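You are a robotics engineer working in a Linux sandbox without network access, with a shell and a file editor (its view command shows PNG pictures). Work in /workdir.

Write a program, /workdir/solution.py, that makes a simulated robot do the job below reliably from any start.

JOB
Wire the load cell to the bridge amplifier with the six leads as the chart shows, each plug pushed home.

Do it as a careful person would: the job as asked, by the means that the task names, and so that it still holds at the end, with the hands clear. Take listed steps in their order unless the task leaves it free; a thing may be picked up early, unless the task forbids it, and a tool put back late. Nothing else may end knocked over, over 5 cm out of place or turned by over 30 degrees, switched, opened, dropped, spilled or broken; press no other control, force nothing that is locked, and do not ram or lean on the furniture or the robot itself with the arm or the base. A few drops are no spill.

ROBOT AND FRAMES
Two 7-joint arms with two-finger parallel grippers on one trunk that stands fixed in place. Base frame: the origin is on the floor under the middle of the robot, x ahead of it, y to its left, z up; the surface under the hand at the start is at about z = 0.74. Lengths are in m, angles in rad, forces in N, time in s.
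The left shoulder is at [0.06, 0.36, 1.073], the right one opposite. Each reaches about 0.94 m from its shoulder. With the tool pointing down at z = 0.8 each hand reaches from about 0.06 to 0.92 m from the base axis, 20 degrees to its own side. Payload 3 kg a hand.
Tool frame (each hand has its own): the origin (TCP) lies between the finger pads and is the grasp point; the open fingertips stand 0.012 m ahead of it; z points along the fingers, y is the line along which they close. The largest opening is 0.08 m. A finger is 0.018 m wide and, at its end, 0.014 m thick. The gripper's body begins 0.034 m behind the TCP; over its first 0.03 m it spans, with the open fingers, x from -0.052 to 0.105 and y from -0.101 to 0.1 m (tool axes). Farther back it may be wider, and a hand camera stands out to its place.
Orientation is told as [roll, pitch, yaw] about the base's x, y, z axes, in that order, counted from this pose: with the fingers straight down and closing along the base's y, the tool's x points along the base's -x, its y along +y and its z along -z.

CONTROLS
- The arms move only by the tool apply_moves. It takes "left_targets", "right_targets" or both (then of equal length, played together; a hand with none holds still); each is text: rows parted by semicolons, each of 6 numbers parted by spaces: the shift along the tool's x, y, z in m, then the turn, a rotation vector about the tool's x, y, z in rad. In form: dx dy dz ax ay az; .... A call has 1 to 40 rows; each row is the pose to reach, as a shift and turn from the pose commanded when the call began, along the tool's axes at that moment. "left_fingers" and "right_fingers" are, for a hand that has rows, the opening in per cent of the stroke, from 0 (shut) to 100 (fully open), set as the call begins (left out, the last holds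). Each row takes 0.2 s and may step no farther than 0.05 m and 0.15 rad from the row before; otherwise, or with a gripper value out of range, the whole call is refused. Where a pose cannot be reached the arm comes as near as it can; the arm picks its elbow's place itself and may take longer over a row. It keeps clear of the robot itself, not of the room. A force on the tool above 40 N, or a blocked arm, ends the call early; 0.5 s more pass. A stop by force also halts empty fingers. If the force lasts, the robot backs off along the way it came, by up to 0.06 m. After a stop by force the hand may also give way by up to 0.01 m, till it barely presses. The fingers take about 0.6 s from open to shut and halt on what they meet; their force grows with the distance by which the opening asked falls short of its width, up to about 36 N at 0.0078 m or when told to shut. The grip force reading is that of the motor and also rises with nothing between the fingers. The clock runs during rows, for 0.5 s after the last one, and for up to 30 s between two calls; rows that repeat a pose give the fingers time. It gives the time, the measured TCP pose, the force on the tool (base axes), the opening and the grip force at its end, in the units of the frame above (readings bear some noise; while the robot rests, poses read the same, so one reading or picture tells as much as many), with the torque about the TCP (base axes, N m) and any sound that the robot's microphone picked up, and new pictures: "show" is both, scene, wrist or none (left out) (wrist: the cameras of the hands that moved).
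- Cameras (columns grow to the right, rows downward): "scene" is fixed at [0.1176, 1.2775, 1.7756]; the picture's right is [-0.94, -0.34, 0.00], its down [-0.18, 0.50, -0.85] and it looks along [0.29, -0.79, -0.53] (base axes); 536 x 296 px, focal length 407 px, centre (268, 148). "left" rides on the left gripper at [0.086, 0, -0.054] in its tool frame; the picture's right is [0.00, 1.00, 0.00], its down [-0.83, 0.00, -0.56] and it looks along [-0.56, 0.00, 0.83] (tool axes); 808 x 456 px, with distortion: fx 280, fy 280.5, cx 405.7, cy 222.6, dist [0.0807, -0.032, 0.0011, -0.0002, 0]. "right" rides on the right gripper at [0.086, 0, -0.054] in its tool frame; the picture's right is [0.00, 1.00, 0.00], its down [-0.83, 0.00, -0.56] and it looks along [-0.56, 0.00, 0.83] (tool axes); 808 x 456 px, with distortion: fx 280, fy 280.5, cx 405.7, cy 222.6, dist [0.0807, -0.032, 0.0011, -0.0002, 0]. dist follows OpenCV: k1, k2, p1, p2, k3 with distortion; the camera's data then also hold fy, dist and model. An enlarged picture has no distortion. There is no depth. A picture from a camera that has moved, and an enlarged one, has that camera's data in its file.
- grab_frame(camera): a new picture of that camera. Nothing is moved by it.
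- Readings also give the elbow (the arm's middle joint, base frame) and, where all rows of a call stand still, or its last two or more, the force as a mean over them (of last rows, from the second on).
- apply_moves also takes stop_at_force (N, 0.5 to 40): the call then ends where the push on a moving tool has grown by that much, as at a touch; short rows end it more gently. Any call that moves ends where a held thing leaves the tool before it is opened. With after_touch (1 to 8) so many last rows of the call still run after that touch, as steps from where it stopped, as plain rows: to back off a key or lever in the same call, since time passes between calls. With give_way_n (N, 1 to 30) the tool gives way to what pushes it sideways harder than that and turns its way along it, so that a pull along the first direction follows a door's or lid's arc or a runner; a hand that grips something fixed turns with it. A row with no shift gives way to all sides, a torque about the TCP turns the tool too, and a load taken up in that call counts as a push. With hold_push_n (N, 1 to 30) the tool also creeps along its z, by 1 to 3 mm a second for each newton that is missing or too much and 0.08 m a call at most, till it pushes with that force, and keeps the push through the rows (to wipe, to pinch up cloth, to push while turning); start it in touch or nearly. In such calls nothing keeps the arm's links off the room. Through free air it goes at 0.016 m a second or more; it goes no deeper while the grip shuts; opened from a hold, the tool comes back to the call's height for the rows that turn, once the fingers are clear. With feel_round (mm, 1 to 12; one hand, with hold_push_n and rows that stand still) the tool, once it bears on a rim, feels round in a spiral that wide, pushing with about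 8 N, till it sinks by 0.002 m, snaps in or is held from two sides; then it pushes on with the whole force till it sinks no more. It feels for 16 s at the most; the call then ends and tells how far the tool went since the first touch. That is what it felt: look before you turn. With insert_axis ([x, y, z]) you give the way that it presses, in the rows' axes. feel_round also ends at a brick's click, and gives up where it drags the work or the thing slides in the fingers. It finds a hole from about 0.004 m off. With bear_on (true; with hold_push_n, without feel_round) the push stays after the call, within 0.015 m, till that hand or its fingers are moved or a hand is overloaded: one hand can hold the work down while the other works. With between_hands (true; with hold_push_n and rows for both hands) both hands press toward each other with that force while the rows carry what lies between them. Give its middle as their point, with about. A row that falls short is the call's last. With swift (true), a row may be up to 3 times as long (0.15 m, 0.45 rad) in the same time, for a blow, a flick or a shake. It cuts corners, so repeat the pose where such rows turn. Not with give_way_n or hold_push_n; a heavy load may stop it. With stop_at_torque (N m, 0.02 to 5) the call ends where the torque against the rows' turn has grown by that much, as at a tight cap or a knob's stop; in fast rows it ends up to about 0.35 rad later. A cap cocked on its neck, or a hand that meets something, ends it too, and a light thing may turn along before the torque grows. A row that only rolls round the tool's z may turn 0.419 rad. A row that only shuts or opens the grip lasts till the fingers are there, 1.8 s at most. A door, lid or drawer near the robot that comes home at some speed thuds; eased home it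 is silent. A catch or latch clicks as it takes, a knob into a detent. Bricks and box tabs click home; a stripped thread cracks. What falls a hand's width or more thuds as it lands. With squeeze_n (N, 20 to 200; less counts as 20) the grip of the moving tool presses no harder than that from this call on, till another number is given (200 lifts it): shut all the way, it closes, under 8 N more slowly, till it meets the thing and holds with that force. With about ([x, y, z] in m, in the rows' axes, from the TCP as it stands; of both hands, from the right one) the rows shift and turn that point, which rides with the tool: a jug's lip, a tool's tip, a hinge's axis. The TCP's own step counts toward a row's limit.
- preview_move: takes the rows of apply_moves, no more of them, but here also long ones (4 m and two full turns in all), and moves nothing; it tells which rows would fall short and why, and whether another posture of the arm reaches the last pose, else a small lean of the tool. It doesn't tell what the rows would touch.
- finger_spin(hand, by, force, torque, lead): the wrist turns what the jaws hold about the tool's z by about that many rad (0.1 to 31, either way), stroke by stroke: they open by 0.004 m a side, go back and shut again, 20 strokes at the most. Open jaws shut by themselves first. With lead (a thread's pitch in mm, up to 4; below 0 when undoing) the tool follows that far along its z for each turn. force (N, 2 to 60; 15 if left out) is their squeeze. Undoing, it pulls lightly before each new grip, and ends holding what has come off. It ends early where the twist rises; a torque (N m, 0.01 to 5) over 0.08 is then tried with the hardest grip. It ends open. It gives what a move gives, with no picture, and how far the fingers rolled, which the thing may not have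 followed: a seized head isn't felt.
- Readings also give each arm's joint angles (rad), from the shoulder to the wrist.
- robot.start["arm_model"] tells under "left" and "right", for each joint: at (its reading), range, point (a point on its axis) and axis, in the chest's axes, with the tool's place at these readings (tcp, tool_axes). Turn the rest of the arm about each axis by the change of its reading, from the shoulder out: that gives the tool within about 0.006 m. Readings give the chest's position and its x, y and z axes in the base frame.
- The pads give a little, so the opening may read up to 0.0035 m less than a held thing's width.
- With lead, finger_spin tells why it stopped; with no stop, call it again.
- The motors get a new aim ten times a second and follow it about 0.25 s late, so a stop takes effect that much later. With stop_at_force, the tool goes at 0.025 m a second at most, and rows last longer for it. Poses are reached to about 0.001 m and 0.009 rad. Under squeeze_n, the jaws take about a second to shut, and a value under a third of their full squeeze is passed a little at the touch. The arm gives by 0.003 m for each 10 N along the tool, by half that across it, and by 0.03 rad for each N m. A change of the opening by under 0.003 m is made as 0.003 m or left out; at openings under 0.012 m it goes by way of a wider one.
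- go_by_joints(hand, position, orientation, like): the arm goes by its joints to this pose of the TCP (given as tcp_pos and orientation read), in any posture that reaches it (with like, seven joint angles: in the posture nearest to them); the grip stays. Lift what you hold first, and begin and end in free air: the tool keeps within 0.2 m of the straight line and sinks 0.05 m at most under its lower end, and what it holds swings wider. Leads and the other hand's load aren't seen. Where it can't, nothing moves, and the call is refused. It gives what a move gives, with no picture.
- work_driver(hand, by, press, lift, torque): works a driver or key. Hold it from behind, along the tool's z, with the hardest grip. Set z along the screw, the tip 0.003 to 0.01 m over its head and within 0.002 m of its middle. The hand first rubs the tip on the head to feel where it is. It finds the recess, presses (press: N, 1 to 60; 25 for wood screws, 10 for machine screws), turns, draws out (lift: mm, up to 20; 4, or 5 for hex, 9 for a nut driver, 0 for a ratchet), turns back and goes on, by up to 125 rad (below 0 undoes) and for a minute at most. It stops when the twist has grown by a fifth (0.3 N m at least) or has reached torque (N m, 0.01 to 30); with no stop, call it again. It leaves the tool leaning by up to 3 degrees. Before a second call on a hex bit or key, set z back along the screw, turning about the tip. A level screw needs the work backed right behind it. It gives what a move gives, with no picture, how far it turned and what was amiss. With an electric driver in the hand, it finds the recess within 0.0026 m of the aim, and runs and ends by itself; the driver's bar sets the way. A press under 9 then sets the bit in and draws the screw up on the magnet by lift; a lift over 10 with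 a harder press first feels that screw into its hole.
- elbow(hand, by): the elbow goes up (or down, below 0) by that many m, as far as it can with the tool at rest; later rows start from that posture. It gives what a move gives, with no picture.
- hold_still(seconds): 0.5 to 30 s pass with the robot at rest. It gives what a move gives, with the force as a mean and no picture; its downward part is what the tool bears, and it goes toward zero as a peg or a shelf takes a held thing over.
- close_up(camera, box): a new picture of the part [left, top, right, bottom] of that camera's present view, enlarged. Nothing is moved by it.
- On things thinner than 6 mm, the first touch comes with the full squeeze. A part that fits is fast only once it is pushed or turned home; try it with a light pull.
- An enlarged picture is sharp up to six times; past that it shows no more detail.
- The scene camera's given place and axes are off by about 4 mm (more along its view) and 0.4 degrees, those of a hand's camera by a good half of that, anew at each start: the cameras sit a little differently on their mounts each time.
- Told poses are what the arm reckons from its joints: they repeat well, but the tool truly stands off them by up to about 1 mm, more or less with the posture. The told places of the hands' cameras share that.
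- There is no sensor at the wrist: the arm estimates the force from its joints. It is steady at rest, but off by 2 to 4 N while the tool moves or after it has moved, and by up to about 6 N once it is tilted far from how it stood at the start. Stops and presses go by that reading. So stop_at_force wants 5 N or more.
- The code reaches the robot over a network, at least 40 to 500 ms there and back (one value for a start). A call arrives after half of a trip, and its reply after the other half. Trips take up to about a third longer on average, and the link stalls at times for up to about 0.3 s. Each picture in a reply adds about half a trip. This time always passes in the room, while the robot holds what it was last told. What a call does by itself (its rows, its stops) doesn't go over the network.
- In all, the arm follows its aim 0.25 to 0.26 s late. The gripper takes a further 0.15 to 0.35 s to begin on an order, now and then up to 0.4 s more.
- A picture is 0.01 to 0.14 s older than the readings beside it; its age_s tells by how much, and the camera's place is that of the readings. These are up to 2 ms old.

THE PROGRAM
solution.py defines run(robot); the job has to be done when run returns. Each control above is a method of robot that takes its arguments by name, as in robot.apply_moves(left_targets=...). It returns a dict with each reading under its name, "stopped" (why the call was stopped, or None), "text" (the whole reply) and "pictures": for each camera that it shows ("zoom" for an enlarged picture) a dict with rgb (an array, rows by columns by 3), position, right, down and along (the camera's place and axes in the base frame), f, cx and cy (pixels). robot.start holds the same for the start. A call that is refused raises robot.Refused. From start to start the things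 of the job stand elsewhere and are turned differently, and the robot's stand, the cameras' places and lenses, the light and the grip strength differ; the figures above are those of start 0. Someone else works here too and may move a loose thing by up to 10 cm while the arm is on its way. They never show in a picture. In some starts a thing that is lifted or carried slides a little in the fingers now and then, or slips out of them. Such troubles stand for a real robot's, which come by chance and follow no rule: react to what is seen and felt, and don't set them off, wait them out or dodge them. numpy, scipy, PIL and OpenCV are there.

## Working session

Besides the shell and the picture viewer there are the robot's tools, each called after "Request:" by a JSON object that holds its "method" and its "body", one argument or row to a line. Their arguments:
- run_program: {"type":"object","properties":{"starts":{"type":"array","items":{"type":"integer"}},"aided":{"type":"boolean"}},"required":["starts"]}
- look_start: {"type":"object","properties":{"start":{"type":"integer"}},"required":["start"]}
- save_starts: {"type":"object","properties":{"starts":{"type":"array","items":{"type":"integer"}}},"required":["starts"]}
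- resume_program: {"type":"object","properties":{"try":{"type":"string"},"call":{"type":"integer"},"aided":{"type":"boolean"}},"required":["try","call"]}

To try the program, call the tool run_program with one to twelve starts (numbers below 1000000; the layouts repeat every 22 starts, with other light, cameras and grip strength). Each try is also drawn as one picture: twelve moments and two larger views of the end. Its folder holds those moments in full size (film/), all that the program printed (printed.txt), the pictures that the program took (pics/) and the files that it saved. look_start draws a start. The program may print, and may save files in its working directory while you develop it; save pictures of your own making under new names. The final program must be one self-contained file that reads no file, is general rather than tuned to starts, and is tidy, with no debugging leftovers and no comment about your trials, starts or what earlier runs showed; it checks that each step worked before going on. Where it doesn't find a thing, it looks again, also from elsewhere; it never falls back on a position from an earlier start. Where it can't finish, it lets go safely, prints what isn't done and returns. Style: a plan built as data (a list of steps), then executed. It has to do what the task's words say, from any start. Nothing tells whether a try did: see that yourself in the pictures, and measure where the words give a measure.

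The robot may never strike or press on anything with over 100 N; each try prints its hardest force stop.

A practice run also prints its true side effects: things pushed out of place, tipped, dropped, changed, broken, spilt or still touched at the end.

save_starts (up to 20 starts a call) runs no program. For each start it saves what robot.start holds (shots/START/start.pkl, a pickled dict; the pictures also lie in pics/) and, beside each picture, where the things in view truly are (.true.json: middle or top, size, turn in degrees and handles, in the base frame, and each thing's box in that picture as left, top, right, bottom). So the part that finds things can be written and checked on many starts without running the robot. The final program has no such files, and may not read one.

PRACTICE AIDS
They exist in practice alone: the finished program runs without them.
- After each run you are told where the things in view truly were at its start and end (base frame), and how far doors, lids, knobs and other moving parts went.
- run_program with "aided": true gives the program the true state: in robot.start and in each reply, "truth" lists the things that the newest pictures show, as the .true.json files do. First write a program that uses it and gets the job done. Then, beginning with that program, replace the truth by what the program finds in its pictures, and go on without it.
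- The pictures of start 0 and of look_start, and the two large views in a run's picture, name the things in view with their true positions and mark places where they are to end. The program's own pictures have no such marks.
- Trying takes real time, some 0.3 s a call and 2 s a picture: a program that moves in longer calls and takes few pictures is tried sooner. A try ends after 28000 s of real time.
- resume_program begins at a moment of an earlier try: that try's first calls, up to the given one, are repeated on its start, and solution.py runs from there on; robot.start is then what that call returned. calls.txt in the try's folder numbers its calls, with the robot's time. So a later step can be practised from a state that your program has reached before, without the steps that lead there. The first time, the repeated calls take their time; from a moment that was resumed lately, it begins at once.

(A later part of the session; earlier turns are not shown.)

Request:
{"method": "run_program", "body": {
  "starts": [0,2,3,5,7,9,11,13,19,20],
  "aided": true
}}

```text
start 0: the program ran to its end; ended at 1196 s after 568 calls; force stops 0; side effects: none; picture: runs/047_start0/film.png
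truly, at the start (base frame, m): red lead middle [0.766, 0.161, 0.742]; red plug middle [0.667, 0.263, 0.746], turned 41.0 degrees; red plug middle [0.705, 0.289, 0.746], turned -150.0 degrees; blue lead middle [0.507, -0.464, 0.742]; blue plug middle [0.511, -0.322, 0.746], turned 7.0 degrees; blue plug middle [0.557, -0.331, 0.746], turned 165.0 degrees; green lead middle [0.547, -0.172, 0.743]; green plug middle [0.506, -0.036, 0.746], turned 9.0 degrees; green plug middle [0.551, -0.032, 0.746], turned 8.0 degrees; white lead middle [0.683, -0.475, 0.742]; white plug middle [0.645, -0.338, 0.746], turned -178.0 degrees; white plug middle [0.691, -0.333, 0.746], turned -180.0 degrees; yellow lead middle [0.593, 0.114, 0.742]; yellow plug middle [0.553, 0.25, 0.746], turned 169.0 degrees; yellow plug middle [0.598, 0.256, 0.746], turned 15.0 degrees; black lead middle [0.607, -0.149, 0.742]
truly, at the end (base frame, m): red lead middle [0.617, 0.024, 0.755]; red plug middle [0.737, 0.164, 0.78], turned 90.0 degrees; red plug middle [0.735, -0.11, 0.78], turned 87.0 degrees; blue lead middle [0.626, -0.03, 0.758]; blue plug middle [0.737, 0.127, 0.78], turned -86.0 degrees; blue plug middle [0.739, -0.184, 0.78], turned -76.0 degrees; green lead middle [0.641, -0.089, 0.759]; green plug middle [0.738, 0.09, 0.78], turned 83.0 degrees; green plug middle [0.744, -0.257, 0.78], turned -85.0 degrees; white lead middle [0.643, -0.124, 0.755]; white plug middle [0.739, 0.053, 0.78], turned 83.0 degrees; white plug middle [0.747, -0.294, 0.78], turned -75.0 degrees; yellow lead middle [0.615, -0.103, 0.762]; yellow plug middle [0.74, 0.016, 0.78], turned 91.0 degrees; yellow plug middle [0.742, -0.221, 0.78], turned -95.0 degrees; black lead middle [0.607, -0.1, 0.758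]
[568] All twelve plugs are home.
12 seated 12 0 ['254:the black lead did not come up freely', '277:the black lead did not come up freely', '295:the black lead did not come up freely']

start 2: the program ran to its end; ended at 987 s after 448 calls; force stops 2, the hardest at 48 N; side effects: none; picture: runs/047_start2/film.png
truly, at the start (base frame, m): red lead middle [0.674, 0.193, 0.742]; red plug middle [0.64, 0.331, 0.746], turned 26.0 degrees; red plug middle [0.686, 0.335, 0.746], turned -179.0 degrees; blue lead middle [0.546, -0.29, 0.742]; blue plug middle [0.544, -0.149, 0.746], turned 10.0 degrees; blue plug middle [0.589, -0.155, 0.746], turned 168.0 degrees; green lead middle [0.663, -0.084, 0.742]; green plug middle [0.62, 0.051, 0.746], turned -176.0 degrees; green plug middle [0.666, 0.058, 0.746], turned -177.0 degrees; white lead middle [0.651, -0.378, 0.742]; white plug middle [0.619, -0.24, 0.746], turned 180.0 degrees; white plug middle [0.665, -0.237, 0.746], turned 178.0 degrees; yellow lead middle [0.505, 0.222, 0.742]; yellow plug middle [0.437, 0.347, 0.746], turned -173.0 degrees; yellow plug middle [0.481, 0.362, 0.746], turned 25.0 degrees; black lead middle [0.481, -0.077, 0.742]
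truly, at the end (base frame, m): red lead middle [0.569, 0.023, 0.75]; red plug middle [0.749, -0.022, 0.78], turned -93.0 degrees; red plug middle [0.474, -0.111, 0.746], turned -2.0 degrees; blue lead middle [0.614, 0.046, 0.756]; blue plug middle [0.711, 0.204, 0.78], turned -82.0 degrees; blue plug middle [0.744, -0.095, 0.78], turned -86.0 degrees; green lead middle [0.624, -0.007, 0.753]; green plug middle [0.714, 0.167, 0.78], turned 91.0 degrees; green plug middle [0.74, -0.169, 0.78], turned -89.0 degrees; white lead middle [0.624, -0.045, 0.753]; white plug middle [0.717, 0.13, 0.78], turned -83.0 degrees; white plug middle [0.738, -0.206, 0.78], turned -88.0 degrees; yellow lead middle [0.5, 0.22, 0.742]; black lead middle [0.6, -0.011, 0.756]; black plug middle [0.721, 0.057, 0.78], turned -85.0 degrees; black plug middle [0.747, -0.059, 0.78], turned -93.0 degrees
ABORT
7 seated 9 0 ['349:the red lead did not come up freely', '377:the red plug did not go home', '412:a move was stopped: stopped in row 7 (right hand): the force', '448:the red plug did not go home']

start 3: the program ran to its end; ended at 562 s after 257 calls; force stops 0; side effects: none; picture: runs/047_start3/film.png
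truly, at the start (base frame, m): red lead middle [0.819, 0.136, 0.742]; red plug middle [0.748, 0.258, 0.746], turned 23.0 degrees; red plug middle [0.791, 0.275, 0.746], turned -163.0 degrees; blue lead middle [0.57, -0.404, 0.742]; blue plug middle [0.504, -0.279, 0.746], turned 162.0 degrees; blue plug middle [0.547, -0.264, 0.746], turned 9.0 degrees; green lead middle [0.697, -0.157, 0.742]; green plug middle [0.639, -0.027, 0.746], turned -168.0 degrees; green plug middle [0.684, -0.015, 0.746], turned -166.0 degrees; white lead middle [0.696, -0.382, 0.742]; white plug middle [0.609, -0.27, 0.746], turned -155.0 degrees; white plug middle [0.649, -0.248, 0.746], turned -157.0 degrees; yellow lead middle [0.636, 0.208, 0.742]; yellow plug middle [0.567, 0.324, 0.746], turned -153.0 degrees; yellow plug middle [0.605, 0.349, 0.746], turned 38.0 degrees; black lead middle [0.533, -0.183, 0.742]
truly, at the end (base frame, m): red lead middle [0.582, 0.32, 0.743]; red plug middle [0.415, 0.462, 0.746], turned -159.0 degrees; red plug middle [0.802, 0.347, 0.746], turned -66.0 degrees; blue lead middle [0.566, -0.401, 0.742]; blue plug middle [0.5, -0.276, 0.746], turned 162.0 degrees; blue plug middle [0.575, -0.255, 0.746], turned -139.0 degrees; green lead middle [0.623, -0.121, 0.755]; green plug middle [0.725, 0.059, 0.78], turned -76.0 degrees; green plug middle [0.725, -0.285, 0.78], turned 90.0 degrees; white lead middle [0.562, -0.244, 0.76]; white plug middle [0.45, -0.2, 0.748], turned -17.0 degrees; white plug middle [0.727, -0.322, 0.78], turned 92.0 degrees; yellow lead middle [0.629, 0.206, 0.742]; yellow plug middle [0.567, 0.324, 0.746], turned -153.0 degrees; yellow plug middle [0.605, 0.349, 0.746], turned 36.0 degrees; black lead middle [0.538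, -0.18, 0.742]
ABORT
3 seated 3 0 ['79:the green lead is not where it was seen', '205:the white lead did not come up freely', '231:the plug does not show in the fingers', '257:the plug does not show in the fingers']

start 5: the program ran to its end; ended at 984 s after 455 calls; force stops 1, the hardest at 40 N; side effects: lc red lead a on the floor; lc red lead b on the floor; picture: runs/047_start5/film.png
truly, at the start (base frame, m): red lead middle [0.825, 0.226, 0.775]; red plug middle [0.797, 0.349, 0.746], turned 7.0 degrees; red plug middle [0.844, 0.355, 0.746], turned -175.0 degrees; blue lead middle [0.697, -0.447, 0.744]; blue plug middle [0.601, -0.34, 0.746], turned 15.0 degrees; blue plug middle [0.64, -0.318, 0.746], turned 22.0 degrees; green lead middle [0.773, -0.098, 0.742]; green plug middle [0.696, 0.021, 0.746], turned -159.0 degrees; green plug middle [0.738, 0.039, 0.746], turned -161.0 degrees; white lead middle [0.67, -0.39, 0.743]; white plug middle [0.675, -0.245, 0.746], turned 161.0 degrees; white plug middle [0.721, -0.262, 0.746], turned 7.0 degrees; yellow lead middle [0.647, 0.161, 0.742]; yellow plug middle [0.578, 0.285, 0.746], turned -172.0 degrees; yellow plug middle [0.621, 0.3, 0.746], turned 26.0 degrees; black lead middle [0.623, -0.139, 0.742]
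truly, at the end (base frame, m): blue lead middle [0.671, -0.038, 0.756]; blue plug middle [0.785, 0.115, 0.78], turned -90.0 degrees; blue plug middle [0.783, -0.192, 0.78], turned -92.0 degrees; green lead middle [0.678, -0.09, 0.754]; green plug middle [0.784, 0.078, 0.78], turned 87.0 degrees; green plug middle [0.777, -0.265, 0.78], turned 83.0 degrees; white lead middle [0.681, -0.128, 0.756]; white plug middle [0.775, -0.302, 0.78], turned 87.0 degrees; white plug middle [0.784, 0.041, 0.78], turned -91.0 degrees; yellow lead middle [0.639, 0.163, 0.742]; yellow plug middle [0.575, 0.292, 0.746], turned -176.0 degrees; yellow plug middle [0.621, 0.301, 0.746], turned 34.0 degrees; black lead middle [0.676, -0.139, 0.762]; black plug middle [0.786, -0.155, 0.78], turned -92.0 degrees; black plug middle [0.782, -0.033, 0.78], turned 85.0 degrees; bridge amplifier middle [0.838, -0.215, 0.793], turned -95.0 degrees
ABORT
8 seated 8 0 ['41:the red lead still runs under the cell', '427:no loose red plug is in sight', '441:no loose red plug is in sight', '455:no loose red plug is in sight']

start 7: the program ran to its end; ended at 1076 s after 470 calls; force stops 0; side effects: none; picture: runs/047_start7/film.png
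truly, at the start (base frame, m): red lead middle [0.752, 0.291, 0.742]; red plug middle [0.648, 0.389, 0.746], turned 40.0 degrees; red plug middle [0.685, 0.417, 0.746], turned -147.0 degrees; blue lead middle [0.602, -0.328, 0.743]; blue plug middle [0.504, -0.224, 0.746], turned 35.0 degrees; blue plug middle [0.543, -0.202, 0.746], turned 32.0 degrees; green lead middle [0.627, -0.12, 0.742]; green plug middle [0.605, 0.02, 0.746], turned 174.0 degrees; green plug middle [0.651, 0.02, 0.746], turned 172.0 degrees; white lead middle [0.684, -0.398, 0.743]; white plug middle [0.644, -0.262, 0.746], turned -173.0 degrees; white plug middle [0.69, -0.257, 0.746], turned -176.0 degrees; yellow lead middle [0.544, 0.189, 0.742]; yellow plug middle [0.461, 0.307, 0.746], turned -167.0 degrees; yellow plug middle [0.505, 0.322, 0.746], turned 22.0 degrees; black lead middle [0.446, -0.024, 0.742]
truly, at the end (base frame, m): red lead middle [0.612, 0.078, 0.755]; red plug middle [0.74, 0.207, 0.78], turned 84.0 degrees; red plug middle [0.722, -0.065, 0.78], turned -90.0 degrees; blue lead middle [0.642, 0.018, 0.76]; blue plug middle [0.739, 0.17, 0.78], turned -94.0 degrees; blue plug middle [0.719, -0.139, 0.78], turned 90.0 degrees; green lead middle [0.627, -0.037, 0.754]; green plug middle [0.738, 0.133, 0.78], turned -90.0 degrees; green plug middle [0.717, -0.213, 0.78], turned -84.0 degrees; white lead middle [0.626, -0.071, 0.756]; white plug middle [0.736, 0.096, 0.78], turned 86.0 degrees; white plug middle [0.717, -0.25, 0.78], turned -78.0 degrees; yellow lead middle [0.602, -0.055, 0.757]; yellow plug middle [0.735, 0.059, 0.78], turned 88.0 degrees; yellow plug middle [0.719, -0.176, 0.78], turned -86.0 degrees; black lead middle [0.595, -0.019, 0.755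]
[470] All twelve plugs are home.
12 seated 12 0 None

start 9: the program ran to its end; ended at 783 s after 389 calls; force stops 0; side effects: none; picture: runs/047_start9/film.png
truly, at the start (base frame, m): red lead middle [0.685, 0.271, 0.742]; red plug middle [0.725, 0.408, 0.746], turned -5.0 degrees; red plug middle [0.766, 0.387, 0.746], turned 151.0 degrees; blue lead middle [0.449, -0.44, 0.742]; blue plug middle [0.511, -0.312, 0.746], turned -16.0 degrees; blue plug middle [0.549, -0.338, 0.746], turned 142.0 degrees; green lead middle [0.699, -0.146, 0.742]; green plug middle [0.639, -0.018, 0.746], turned -167.0 degrees; green plug middle [0.683, -0.005, 0.746], turned -167.0 degrees; white lead middle [0.643, -0.403, 0.742]; white plug middle [0.622, -0.263, 0.746], turned 175.0 degrees; white plug middle [0.668, -0.263, 0.746], turned 174.0 degrees; yellow lead middle [0.554, 0.25, 0.742]; yellow plug middle [0.585, 0.389, 0.746], turned 146.0 degrees; yellow plug middle [0.628, 0.372, 0.746], turned -16.0 degrees; black lead middle [0.536, -0.205, 0.742]
truly, at the end (base frame, m): red lead middle [0.685, 0.271, 0.742]; red plug middle [0.725, 0.408, 0.746], turned -5.0 degrees; red plug middle [0.766, 0.387, 0.746], turned 151.0 degrees; blue lead middle [0.61, -0.019, 0.757]; blue plug middle [0.741, 0.12, 0.78], turned -88.0 degrees; blue plug middle [0.714, -0.165, 0.78], turned 81.0 degrees; green lead middle [0.622, -0.088, 0.764]; green plug middle [0.741, 0.083, 0.78], turned -90.0 degrees; green plug middle [0.708, -0.239, 0.78], turned -89.0 degrees; white lead middle [0.615, -0.106, 0.757]; white plug middle [0.743, 0.046, 0.78], turned 92.0 degrees; white plug middle [0.705, -0.276, 0.78], turned 81.0 degrees; yellow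 lead middle [0.557, 0.249, 0.742]; yellow plug middle [0.585, 0.389, 0.746], turned -10.0 degrees; yellow plug middle [0.628, 0.372, 0.746], turned -18.0 degrees; black lead middle [0.529, -0.147, 0.756]
ABORT
7 seated 7 0 ['349:the black plug did not go into its socket', '363:the fingers did not close on the black lead alone', '376:the fingers did not close on the black lead alone', '389:the fingers did not close on the black lead alone']

start 11: the program ran to its end; ended at 983 s after 422 calls; force stops 0; side effects: none; picture: runs/047_start11/film.png
truly, at the start (base frame, m): red lead middle [0.803, 0.136, 0.742]; red plug middle [0.781, 0.276, 0.746], turned 152.0 degrees; red plug middle [0.828, 0.276, 0.746], turned 177.0 degrees; blue lead middle [0.608, -0.385, 0.742]; blue plug middle [0.56, -0.251, 0.746], turned 46.0 degrees; blue plug middle [0.605, -0.243, 0.746], turned -172.0 degrees; green lead middle [0.615, -0.146, 0.742]; green plug middle [0.674, -0.017, 0.746], turned 142.0 degrees; green plug middle [0.713, -0.043, 0.746], turned 139.0 degrees; white lead middle [0.737, -0.466, 0.742]; white plug middle [0.681, -0.335, 0.746], turned -170.0 degrees; white plug middle [0.726, -0.324, 0.746], turned -172.0 degrees; yellow lead middle [0.734, 0.235, 0.742]; yellow plug middle [0.696, 0.363, 0.746], turned -166.0 degrees; yellow plug middle [0.739, 0.38, 0.746], turned 25.0 degrees; black lead middle [0.581, -0.227, 0.744]
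truly, at the end (base frame, m): red lead middle [0.676, 0.018, 0.756]; red plug middle [0.788, 0.153, 0.78], turned -87.0 degrees; red plug middle [0.802, -0.121, 0.78], turned 84.0 degrees; blue lead middle [0.678, -0.037, 0.757]; blue plug middle [0.787, 0.116, 0.78], turned -86.0 degrees; blue plug middle [0.795, -0.195, 0.78], turned -20.0 degrees; green lead middle [0.686, -0.095, 0.755]; green plug middle [0.785, 0.079, 0.78], turned -91.0 degrees; green plug middle [0.79, -0.269, 0.78], turned 71.0 degrees; white lead middle [0.683, -0.129, 0.757]; white plug middle [0.783, 0.042, 0.78], turned -80.0 degrees; white plug middle [0.786, -0.305, 0.78], turned -87.0 degrees; yellow lead middle [0.663, -0.098, 0.759]; yellow plug middle [0.782, 0.005, 0.78], turned -22.0 degrees; yellow plug middle [0.792, -0.232, 0.78], turned 87.0 degrees; black lead middle [0.654, -0.089, 0.755]
[422] All twelve plugs are home.
12 seated 12 0 None

start 13: the program ran to its end; ended at 1232 s after 552 calls; force stops 0; side effects: none; picture: runs/047_start13/film.png
truly, at the start (base frame, m): red lead middle [0.804, 0.208, 0.742]; red plug middle [0.716, 0.32, 0.746], turned 38.0 degrees; red plug middle [0.757, 0.342, 0.746], turned 31.0 degrees; blue lead middle [0.693, -0.47, 0.742]; blue plug middle [0.611, -0.355, 0.746], turned 43.0 degrees; blue plug middle [0.652, -0.335, 0.746], turned -158.0 degrees; green lead middle [0.657, -0.124, 0.742]; green plug middle [0.683, 0.016, 0.746], turned 156.0 degrees; green plug middle [0.726, 0.0, 0.746], turned 154.0 degrees; white lead middle [0.663, -0.392, 0.745]; white plug middle [0.658, -0.253, 0.746], turned 127.0 degrees; white plug middle [0.704, -0.258, 0.746], turned 171.0 degrees; yellow lead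 middle [0.674, 0.174, 0.742]; yellow plug middle [0.612, 0.302, 0.746], turned -176.0 degrees; yellow plug middle [0.656, 0.315, 0.746], turned 22.0 degrees; black lead middle [0.41, -0.163, 0.742]
truly, at the end (base frame, m): red lead middle [0.626, 0.002, 0.756]; red plug middle [0.744, 0.142, 0.78], turned -86.0 degrees; red plug middle [0.748, -0.13, 0.78], turned 89.0 degrees; blue lead middle [0.637, -0.052, 0.754]; blue plug middle [0.746, 0.105, 0.78], turned -86.0 degrees; blue plug middle [0.751, -0.204, 0.78], turned -85.0 degrees; green lead middle [0.651, -0.106, 0.753]; green plug middle [0.747, 0.068, 0.78], turned 87.0 degrees; green plug middle [0.753, -0.278, 0.78], turned 87.0 degrees; white lead middle [0.65, -0.143, 0.754]; white plug middle [0.748, 0.031, 0.78], turned 86.0 degrees; white plug middle [0.755, -0.315, 0.78], turned -85.0 degrees; yellow lead middle [0.647, -0.125, 0.768]; yellow plug middle [0.749, -0.006, 0.78], turned -86.0 degrees; yellow plug middle [0.752, -0.241, 0.78], turned 101.0 degrees; black lead middle [0.615, -0.111, 0.756]
[552] All twelve plugs are home.
12 seated 12 0 ['283:a move was stopped: stopped in row 7 (right hand): the held ', '313:the blue plug did not go home']

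start 19: the program ran to its end; ended at 1125 s after 514 calls; force stops 0; side effects: none; picture: runs/047_start19/film.png
truly, at the start (base frame, m): red lead middle [0.762, 0.12, 0.742]; red plug middle [0.756, 0.262, 0.746], turned 169.0 degrees; red plug middle [0.802, 0.256, 0.746], turned 168.0 degrees; blue lead middle [0.475, -0.449, 0.742]; blue plug middle [0.5, -0.309, 0.746], turned -1.0 degrees; blue plug middle [0.543, -0.324, 0.746], turned 158.0 degrees; green lead middle [0.648, -0.212, 0.742]; green plug middle [0.658, -0.071, 0.746], turned 171.0 degrees; green plug middle [0.702, -0.081, 0.746], turned 147.0 degrees; white lead middle [0.603, -0.494, 0.742]; white plug middle [0.615, -0.353, 0.746], turned 160.0 degrees; white plug middle [0.66, -0.364, 0.746], turned 158.0 degrees; yellow lead middle [0.548, 0.1, 0.742]; yellow plug middle [0.447, 0.199, 0.746], turned -156.0 degrees; yellow plug middle [0.485, 0.226, 0.746], turned 42.0 degrees; black lead middle [0.645, -0.263, 0.744]
truly, at the end (base frame, m): red lead middle [0.603, -0.045, 0.754]; red plug middle [0.724, 0.092, 0.78], turned 88.0 degrees; red plug middle [0.716, -0.178, 0.78], turned -82.0 degrees; blue lead middle [0.615, -0.104, 0.754]; blue plug middle [0.723, 0.055, 0.78], turned -89.0 degrees; blue plug middle [0.724, -0.252, 0.78], turned -79.0 degrees; green lead middle [0.631, -0.155, 0.754]; green plug middle [0.722, 0.018, 0.78], turned -90.0 degrees; green plug middle [0.734, -0.325, 0.78], turned 95.0 degrees; white lead middle [0.632, -0.195, 0.757]; white plug middle [0.723, -0.019, 0.78], turned -89.0 degrees; white plug middle [0.74, -0.362, 0.78], turned -81.0 degrees; yellow lead middle [0.617, -0.17, 0.767]; yellow plug middle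 [0.721, -0.056, 0.78], turned -87.0 degrees; yellow plug middle [0.729, -0.288, 0.78], turned -76.0 degrees; black lead middle [0.619, -0.169, 0.765]
[514] All twelve plugs are home.
12 seated 12 0 ['328:a move was stopped: stopped in row 7 (right hand): the held ']

start 20: the program ran to its end; ended at 1188 s after 487 calls; force stops 0; side effects: none; picture: runs/047_start20/film.png
truly, at the start (base frame, m): red lead middle [0.767, 0.081, 0.742]; red plug middle [0.669, 0.184, 0.746], turned -152.0 degrees; red plug middle [0.707, 0.21, 0.746], turned -149.0 degrees; blue lead middle [0.602, -0.387, 0.742]; blue plug middle [0.546, -0.257, 0.746], turned 33.0 degrees; blue plug middle [0.591, -0.245, 0.746], turned -169.0 degrees; green lead middle [0.732, -0.122, 0.742]; green plug middle [0.696, 0.015, 0.746], turned -179.0 degrees; green plug middle [0.742, 0.019, 0.746], turned 179.0 degrees; white lead middle [0.698, -0.42, 0.742]; white plug middle [0.663, -0.282, 0.746], turned -179.0 degrees; white plug middle [0.709, -0.278, 0.746], turned 180.0 degrees; yellow lead middle [0.599, 0.161, 0.742]; yellow plug middle [0.503, 0.265, 0.746], turned -159.0 degrees; yellow plug middle [0.541, 0.29, 0.746], turned 39.0 degrees; black lead middle [0.597, -0.113, 0.742]
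truly, at the end (base frame, m): red lead middle [0.666, 0.024, 0.757]; red plug middle [0.789, 0.154, 0.78], turned -88.0 degrees; red plug middle [0.787, -0.107, 0.78], turned -94.0 degrees; blue lead middle [0.693, -0.03, 0.759]; blue plug middle [0.789, 0.117, 0.78], turned -89.0 degrees; blue plug middle [0.776, -0.18, 0.78], turned -87.0 degrees; green lead middle [0.673, -0.08, 0.753]; green plug middle [0.789, 0.08, 0.78], turned 86.0 degrees; green plug middle [0.764, -0.254, 0.78], turned 75.0 degrees; white lead middle [0.669, -0.114, 0.755]; white plug middle [0.789, 0.043, 0.78], turned 89.0 degrees; white plug middle [0.758, -0.29, 0.78], turned 77.0 degrees; yellow lead middle [0.653, -0.09, 0.759]; yellow plug middle [0.789, 0.006, 0.78], turned -89.0 degrees; yellow plug middle [0.77, -0.217, 0.78], turned 90.0 degrees; black lead middle [0.656, -0.056, 0.756]
[487] All twelve plugs are home.
12 seated 12 0 None
```

```bash
cd /workdir && wc -l src/*.py && ls runs | tail -30
```

```text
   52 src/10_head.py
   98 src/20_picture.py
  142 src/30_box.py
  168 src/40_leads.py
  131 src/50_hands.py
  228 src/60_grips.py
   68 src/65_held.py
  101 src/68_plugging.py
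  384 src/70_job.py
 1372 total
036_start6
037_start6
038_start6
039_start6
040_start6
041_start1
041_start10
041_start13
041_start16
041_start2
041_start20
041_start21
041_start5
041_start6
041_start9
042_start2
043_start5
044_start9
045_start2
046_start2
047_start0
047_start11
047_start13
047_start19
047_start2
047_start20
047_start3
047_start5
047_start7
047_start9
```

```bash
cd /workdir && cat src/10_head.py src/20_picture.py src/30_box.py
```

```text
"""Wire the load cell to the bridge amplifier with the six leads of the hook-up chart."""

from dataclasses import dataclass, field

import cv2
import numpy as np
from scipy import ndimage
from scipy.optimize import least_squares
from scipy.sparse.csgraph import shortest_path
from scipy.spatial.transform import Rotation

# The hook-up chart (load cell socket, lead, amplifier socket) and the panels' labels from left to right.
CHART = [("1", "red", "EXC+"), ("2", "blue", "SEN+"), ("3", "green", "SIG+"),
         ("4", "white", "SIG-"), ("5", "yellow", "SEN-"), ("6", "black", "EXC-")]
LABELS = {"cell": ["1", "2", "3", "4", "5", "6"],
          "amplifier": ["EXC+", "EXC-", "SEN+", "SEN-", "SIG+", "SIG-"]}
COLOURS = [colour for _, colour, _ in CHART]

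# Sizes of the things, in m.
BENCH = 0.74
BOX_WIDTH, BOX_DEPTH = 0.236, 0.10
BOX_HEIGHT = {"cell": 0.083, "amplifier": 0.107}
SOCKET_PITCH, SOCKET_HEIGHT, SOCKET_RADIUS = 0.037, 0.040, 0.0093
PIN, BODY, SLEEVE = 0.013, 0.030, 0.008
PLUG_RADIUS, CORD_LENGTH = 0.006, 0.45

HANDS = ("left", "right")
UP = np.array([0.0, 0.0, 1.0])
FINGERS_DOWN = np.diag([-1.0, 1.0, -1.0])
CAMERA_MOUNT = np.array([0.0857, 0.0, -0.0547])
CAMERA_AXES = np.array([[0.0, 1.0, 0.0], [-0.8268, 0.0, -0.5624], [-0.5624, 0.0, 0.8268]])
STROKE = 0.08
rad = np.radians


def unit(v):
    return np.asarray(v, float) / np.linalg.norm(v)


def heading(yaw):
    return np.array([np.cos(yaw), np.sin(yaw), 0.0])


def wrap(angle):
    return (angle + np.pi) % (2 * np.pi) - np.pi


def attitude(yaw, tilt=0.0, roll=0.0):
    """Tool axes with the camera trailing the heading `yaw` and the fingers swung ahead by `tilt`."""
    return Rotation.from_euler("yxz", [-tilt, roll, yaw]).as_matrix() @ FINGERS_DOWN


# ---------------------------------------------------------------- pictures

class Picture:
    """A camera picture with the geometry that ties it to the base frame."""

    def __init__(self, data, error=np.zeros(6), tool=np.eye(3)):
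        """`error` is the camera's shift and turn on its mount, along the axes `tool`."""
        self.rgb = np.asarray(data["rgb"], np.float32)
        self.axes = Rotation.from_rotvec(tool @ error[3:]).apply([data["right"], data["down"], data["along"]])
        self.position = np.asarray(data["position"], float) + tool @ error[:3]
        self.hidden = np.zeros(self.rgb.shape[:2], np.uint8)
        self.f = np.array([data["f"], data.get("fy") or data["f"]], float)
        self.centre = np.array([data["cx"], data["cy"]], float)
        self.dist = np.zeros(5) if data.get("dist") is None else np.asarray(data["dist"], float)
        self.size = np.array(self.rgb.shape[1::-1])

    def pixels(self, points):
        """Pixel of each point; points that the lens cannot see fall far outside the picture."""
        local = (np.asarray(points, float) - self.position) @ self.axes.T
        depth = np.maximum(local[..., 2], 1e-4)
        x, y = local[..., 0] / depth, local[..., 1] / depth
        r2 = x * x + y * y
        if self.dist.any():
            k1, k2, p1, p2, k3 = self.dist
            gain = 1 + r2 * (k1 + r2 * (k2 + r2 * k3))
            x, y = (x * gain + 2 * p1 * x * y + p2 * (r2 + 2 * x * x),
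                    y * gain + p1 * (r2 + 2 * y * y) + 2 * p2 * x * y)
        return np.where((r2 < 3.0)[..., None], np.stack([x, y], -1) * self.f + self.centre, -1e4)

    def rays(self, pixels):
        matrix = np.array([[self.f[0], 0, self.centre[0]], [0, self.f[1], self.centre[1]], [0, 0, 1]])
        flat = cv2.undistortPointsIter(np.asarray(pixels, float).reshape(-1, 1, 2), matrix, self.dist,
                                       None, None, (3, 30, 1e-9)).reshape(-1, 2)
        return np.c_[flat, np.ones(len(flat))] @ self.axes

    def slide(self, points, origin, normal):
        """The points moved along their lines of sight into a plane."""
        sight = np.asarray(points, float) - self.position
        return self.position + sight * ((origin - self.position) @ normal / (sight @ normal))[..., None]

    def shows(self, points, margin=1):
        pixels = self.pixels(points)
        return ((pixels >= margin) & (pixels <= self.size - 1 - margin)).all(-1)

    def sample(self, points, layer=None):
        """Colours (or values of `layer`) at a two-dimensional array of points; 0 outside the picture."""
        return cv2.remap(self.rgb if layer is None else layer, self.pixels(points).astype(np.float32),
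                         None, cv2.INTER_LINEAR)

    def hide(self, corners):
        """Mark what lies behind the convex body with these corners as not seen."""
        blend = np.linspace(0, 1, 9)[:, None, None, None]
        pixels = self.pixels(corners[:, None] * blend + corners[None, :] * (1 - blend)).reshape(-1, 2)
        pixels = pixels[pixels[:, 0] > -9e3]
        if len(pixels) > 2:
            cv2.fillConvexPoly(self.hidden, cv2.convexHull(pixels.round().astype(np.int32)), 1)


def corners(low, high):
    return np.array([[x, y, z] for x in (low[0], high[0]) for y in (low[1], high[1]) for z in (low[2], high[2])])


def tool_pose(data):
    """Place and axes of the tool whose camera took this (not enlarged) picture."""
    axes = np.array([data["right"], data["down"], data["along"]]).T @ CAMERA_AXES
    return np.asarray(data["position"]) - axes @ CAMERA_MOUNT, axes


def mount_error(data, opening):
    """How a hand camera sits on its mount, from where it sees the edges of the finger pads."""
    picture, (place, axes) = Picture(data), tool_pose(data)
    shade = np.log(cv2.GaussianBlur(picture.rgb.mean(-1), (0, 0), 0.7) + 10)
    offsets = np.arange(-21, 21.1, 0.25)
    shifts = np.stack(np.meshgrid(offsets, offsets), -1).reshape(-1, 1, 2)
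    run = np.linspace(0.001, 0.013, 20)[:, None]
    marks, seen = [], []
    for side in (1, -1):
        corner = np.array([0.009, side * (opening / 2 + 0.0093), -0.0056])
        edges = np.r_[corner + run * [0, 0, 1], corner - [0, side * 0.001, 0] - run * [1, 0, 0]]
        finger, pad = (cv2.remap(shade, (picture.pixels(place + (edges + [0, side * d, 0]) @ axes.T) + shifts)
                                 .astype(np.float32), None, cv2.INTER_LINEAR) for d in (0.0007, -0.0007))
        score = np.sqrt((finger - pad).reshape(len(shifts), 2, -1).mean(-1).clip(0).prod(-1))
        marks.append(place + axes @ corner)
        seen.append(picture.pixels(marks[-1]) + np.average(shifts[:, 0], 0, (score - 0.85 * score.max()).clip(1e-12)))

    def residuals(error):
        return np.r_[(Picture(data, error, axes).pixels(marks) - seen).ravel() / 0.25, error[:3] / 0.002, error[3:] / 0.004]

    return least_squares(residuals, np.zeros(6), x_scale=0.001).x


def peaks(score, least, spacing):
    """Row and column of the local maxima over `least`, the highest first."""
    top = cv2.dilate(score, np.ones((spacing, spacing), np.uint8))
    found = np.argwhere((score >= top) & (score > least))
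    return found[np.argsort(-score[found[:, 0], found[:, 1]])]


# ---------------------------------------------------------------- the two instruments

SOCKET_OFFSETS = (2.5 - np.arange(6)) * SOCKET_PITCH


@dataclass
class Box:
    """An instrument, placed by the middle of its socket row; `yaw` is the heading into its panel."""
    name: str
    middle: np.ndarray
    yaw: float
    slope: float = 0.0

    @property
    def inward(self):
        return heading(self.yaw)

    @property
    def leftward(self):
        return heading(self.yaw + np.pi / 2)

    def at(self, inward, leftward, height):
        """A point given from the foot of the panel's middle."""
        foot = np.array([self.middle[0], self.middle[1], BENCH])
        return foot + inward * self.inward + leftward * self.leftward + height * UP

    def world(self, points):
        return self.at(0, 0, 0) + np.asarray(points) @ np.array([self.inward, self.leftward, UP])

    def local(self, points):
        return (np.asarray(points) - self.at(0, 0, 0)) @ np.array([self.inward, self.leftward, UP]).T

    def sockets(self):
        return self.middle + SOCKET_OFFSETS[:, None] * (self.leftward + self.slope * UP)

    def blocks(self):
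        """Low and high corners, in the box's frame, of the blocks that it is made of."""
        case = ([0, -BOX_WIDTH / 2, 0], [BOX_DEPTH, BOX_WIDTH / 2, BOX_HEIGHT[self.name]])
        if self.name == "cell":
            return np.array([case, ([0.037, -0.06, 0], [0.063, 0.09, 0.12]), ([0.02, -0.075, 0], [0.08, -0.013, 0.122])])
        return np.array([case, ([-0.013, -0.104, 0.074], [0, -0.082, 0.098])])

    def distance(self, points):
        local = self.local(points)
        return np.min([np.linalg.norm(np.maximum(low - local, local - high).clip(0), axis=-1) for low, high in self.blocks()], 0)


def socket_template(name, step):
    offsets = np.arange(-0.012, 0.01201, step)
    radius = np.hypot(*np.meshgrid(offsets, offsets))
    disc, panel = (1.0, 0.25) if name == "cell" else (0.5, 1.0)
    shade = np.select([radius < 0.0023, radius < SOCKET_RADIUS - 0.0008, radius < SOCKET_RADIUS], [0.2, disc, 0.15], panel)
    return cv2.GaussianBlur(shade.astype(np.float32), (0, 0), 1.0)


def find_box(picture, name):
    """Search a picture for a whole row of six sockets of this instrument."""
    step, level = 0.001, np.array([0, 0, BENCH + SOCKET_HEIGHT])
    template = socket_template(name, step)
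    ys, zs = np.arange(-0.6, 0.6, step), level[2] + np.arange(-0.024, 0.0241, step)
    spots = []
    for x in np.arange(0.60, 0.98, 0.015):
        grid = np.stack(np.broadcast_arrays(x, ys[None, :], zs[:, None]), -1)
        strip = picture.sample(grid)
        score = cv2.matchTemplate(strip[..., :2].mean(-1), template, cv2.TM_CCOEFF_NORMED)
        for row, column in peaks(score, 0.55, 15):
            patch = strip[row:row + len(template), column:column + len(template)]
            panel = np.median(patch[:, [0, -1]].reshape(-1, 3), axis=0)
            if patch.sum(-1).min() > 0 and (panel[2] > 1.4 * panel[0]) == (name == "cell"):
                spot = grid[row + len(template) // 2, column + len(template) // 2]
                spots.append([*picture.slide(spot, level, UP), score[row, column]])
    if len(spots) < 6:
        return None
    spots = np.array(spots)
    apart = np.linalg.norm(spots[:, None, :3] - spots[None, :, :3], axis=-1)
    spots = spots[~((apart < 0.012) & (spots[None, :, 3] > spots[:, None, 3])).any(1)]
    best, best_score = None, 3.0
    for first in spots[:, :3]:
        for last in spots[:, :3]:
            span = first - last
            if abs(np.linalg.norm(span) / (5 * SOCKET_PITCH) - 1) > 0.09 or span[1] < 1.5 * abs(span[0]):
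                continue
            miss = np.linalg.norm(np.linspace(first, last, 6)[:, None] - spots[None, :, :3], axis=-1)
            score = np.where(miss < 0.004, spots[:, 3], 0).max(1).sum()
            if score > best_score:
                scale = 5 * SOCKET_PITCH / np.linalg.norm(span)
                middle = picture.position + ((first + last) / 2 - picture.position) * scale
                best, best_score = Box(name, middle, np.arctan2(-span[0], span[1])), score
    return best


def vacant(picture, box, index):
    """Whether the picture plainly shows this socket with no plug in it."""
    offsets = np.arange(-9, 10) * 0.001
    patch = picture.sample(box.sockets()[index] + offsets[None, :, None] * box.leftward + offsets[:, None, None] * UP)
    return cv2.matchTemplate(patch[..., :2].mean(-1), socket_template(box.name, 0.001)[5:-5, 5:-5], cv2.TM_CCOEFF_NORMED).max() > 0.67


def find_ring(picture, box, guess, reach):
    """Middle of the socket ring near `guess` on the panel, or None; a plug may hide a part of it."""
    step = 0.00025
    offsets = np.arange(-reach - 0.012, reach + 0.012, step)
    grid = guess + offsets[None, :, None] * box.leftward + offsets[:, None, None] * UP
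    if not picture.shows(guess + 0.011 * np.array([box.leftward, -box.leftward, UP, -UP])).all():
        return None
    colour = np.log(cv2.GaussianBlur(picture.sample(grid), (0, 0), 1.2) + 8)
    panel = colour[..., 2] - colour[..., 0] if box.name == "cell" else colour.mean(-1)
    slope = np.stack(np.gradient(panel)[::-1], -1)
    slope /= np.linalg.norm(slope, axis=-1, keepdims=True) + 0.02
    span = np.arange(-44, 45) * step
    outward = np.stack(np.meshgrid(span, span), -1)
    radius = np.linalg.norm(outward, axis=-1, keepdims=True) + 1e-9
    weight = np.exp(-0.5 * ((radius - SOCKET_RADIUS) / 0.0003) ** 2)
    score = cv2.matchTemplate(slope.astype(np.float32), (outward / radius * weight / weight.sum()).astype(np.float32),
                              cv2.TM_CCORR)
    if score.max() < 0.3:
        return None
    row, column = ndimage.center_of_mass(np.maximum(score - 0.85 * score.max(), 0))
    return guess + (offsets[44] + column * step) * box.leftward + (offsets[44] + row * step) * UP


def fit_box(box, pictures, reach=0.006):
    """The box's place fitted to the socket rings that the pictures show near it, or None."""
    seen = [(picture, index, ring) for picture in pictures for index, socket in enumerate(box.sockets())
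            for ring in [find_ring(picture, box, socket, reach)] if ring is not None]
    if len({index for _, index, _ in seen}) < 3:
        return None

    def misses(x):
        sockets = Box(box.name, x[:3], x[3], x[4]).sockets()
        return np.array([np.cross(unit(ring - picture.position), sockets[index] - picture.position)
                         for picture, index, ring in seen])

    def residuals(x):
        return np.r_[misses(x).ravel() / 0.0002, (x[2] - BENCH - SOCKET_HEIGHT) / 0.003, x[4] / 0.004]

    x = least_squares(residuals, np.r_[box.middle, box.yaw, box.slope], loss="soft_l1", x_scale=0.001).x
    if np.median(np.linalg.norm(misses(x), axis=1)) > 0.001:
        return None
    return Box(box.name, x[:3], x[3], x[4])
```

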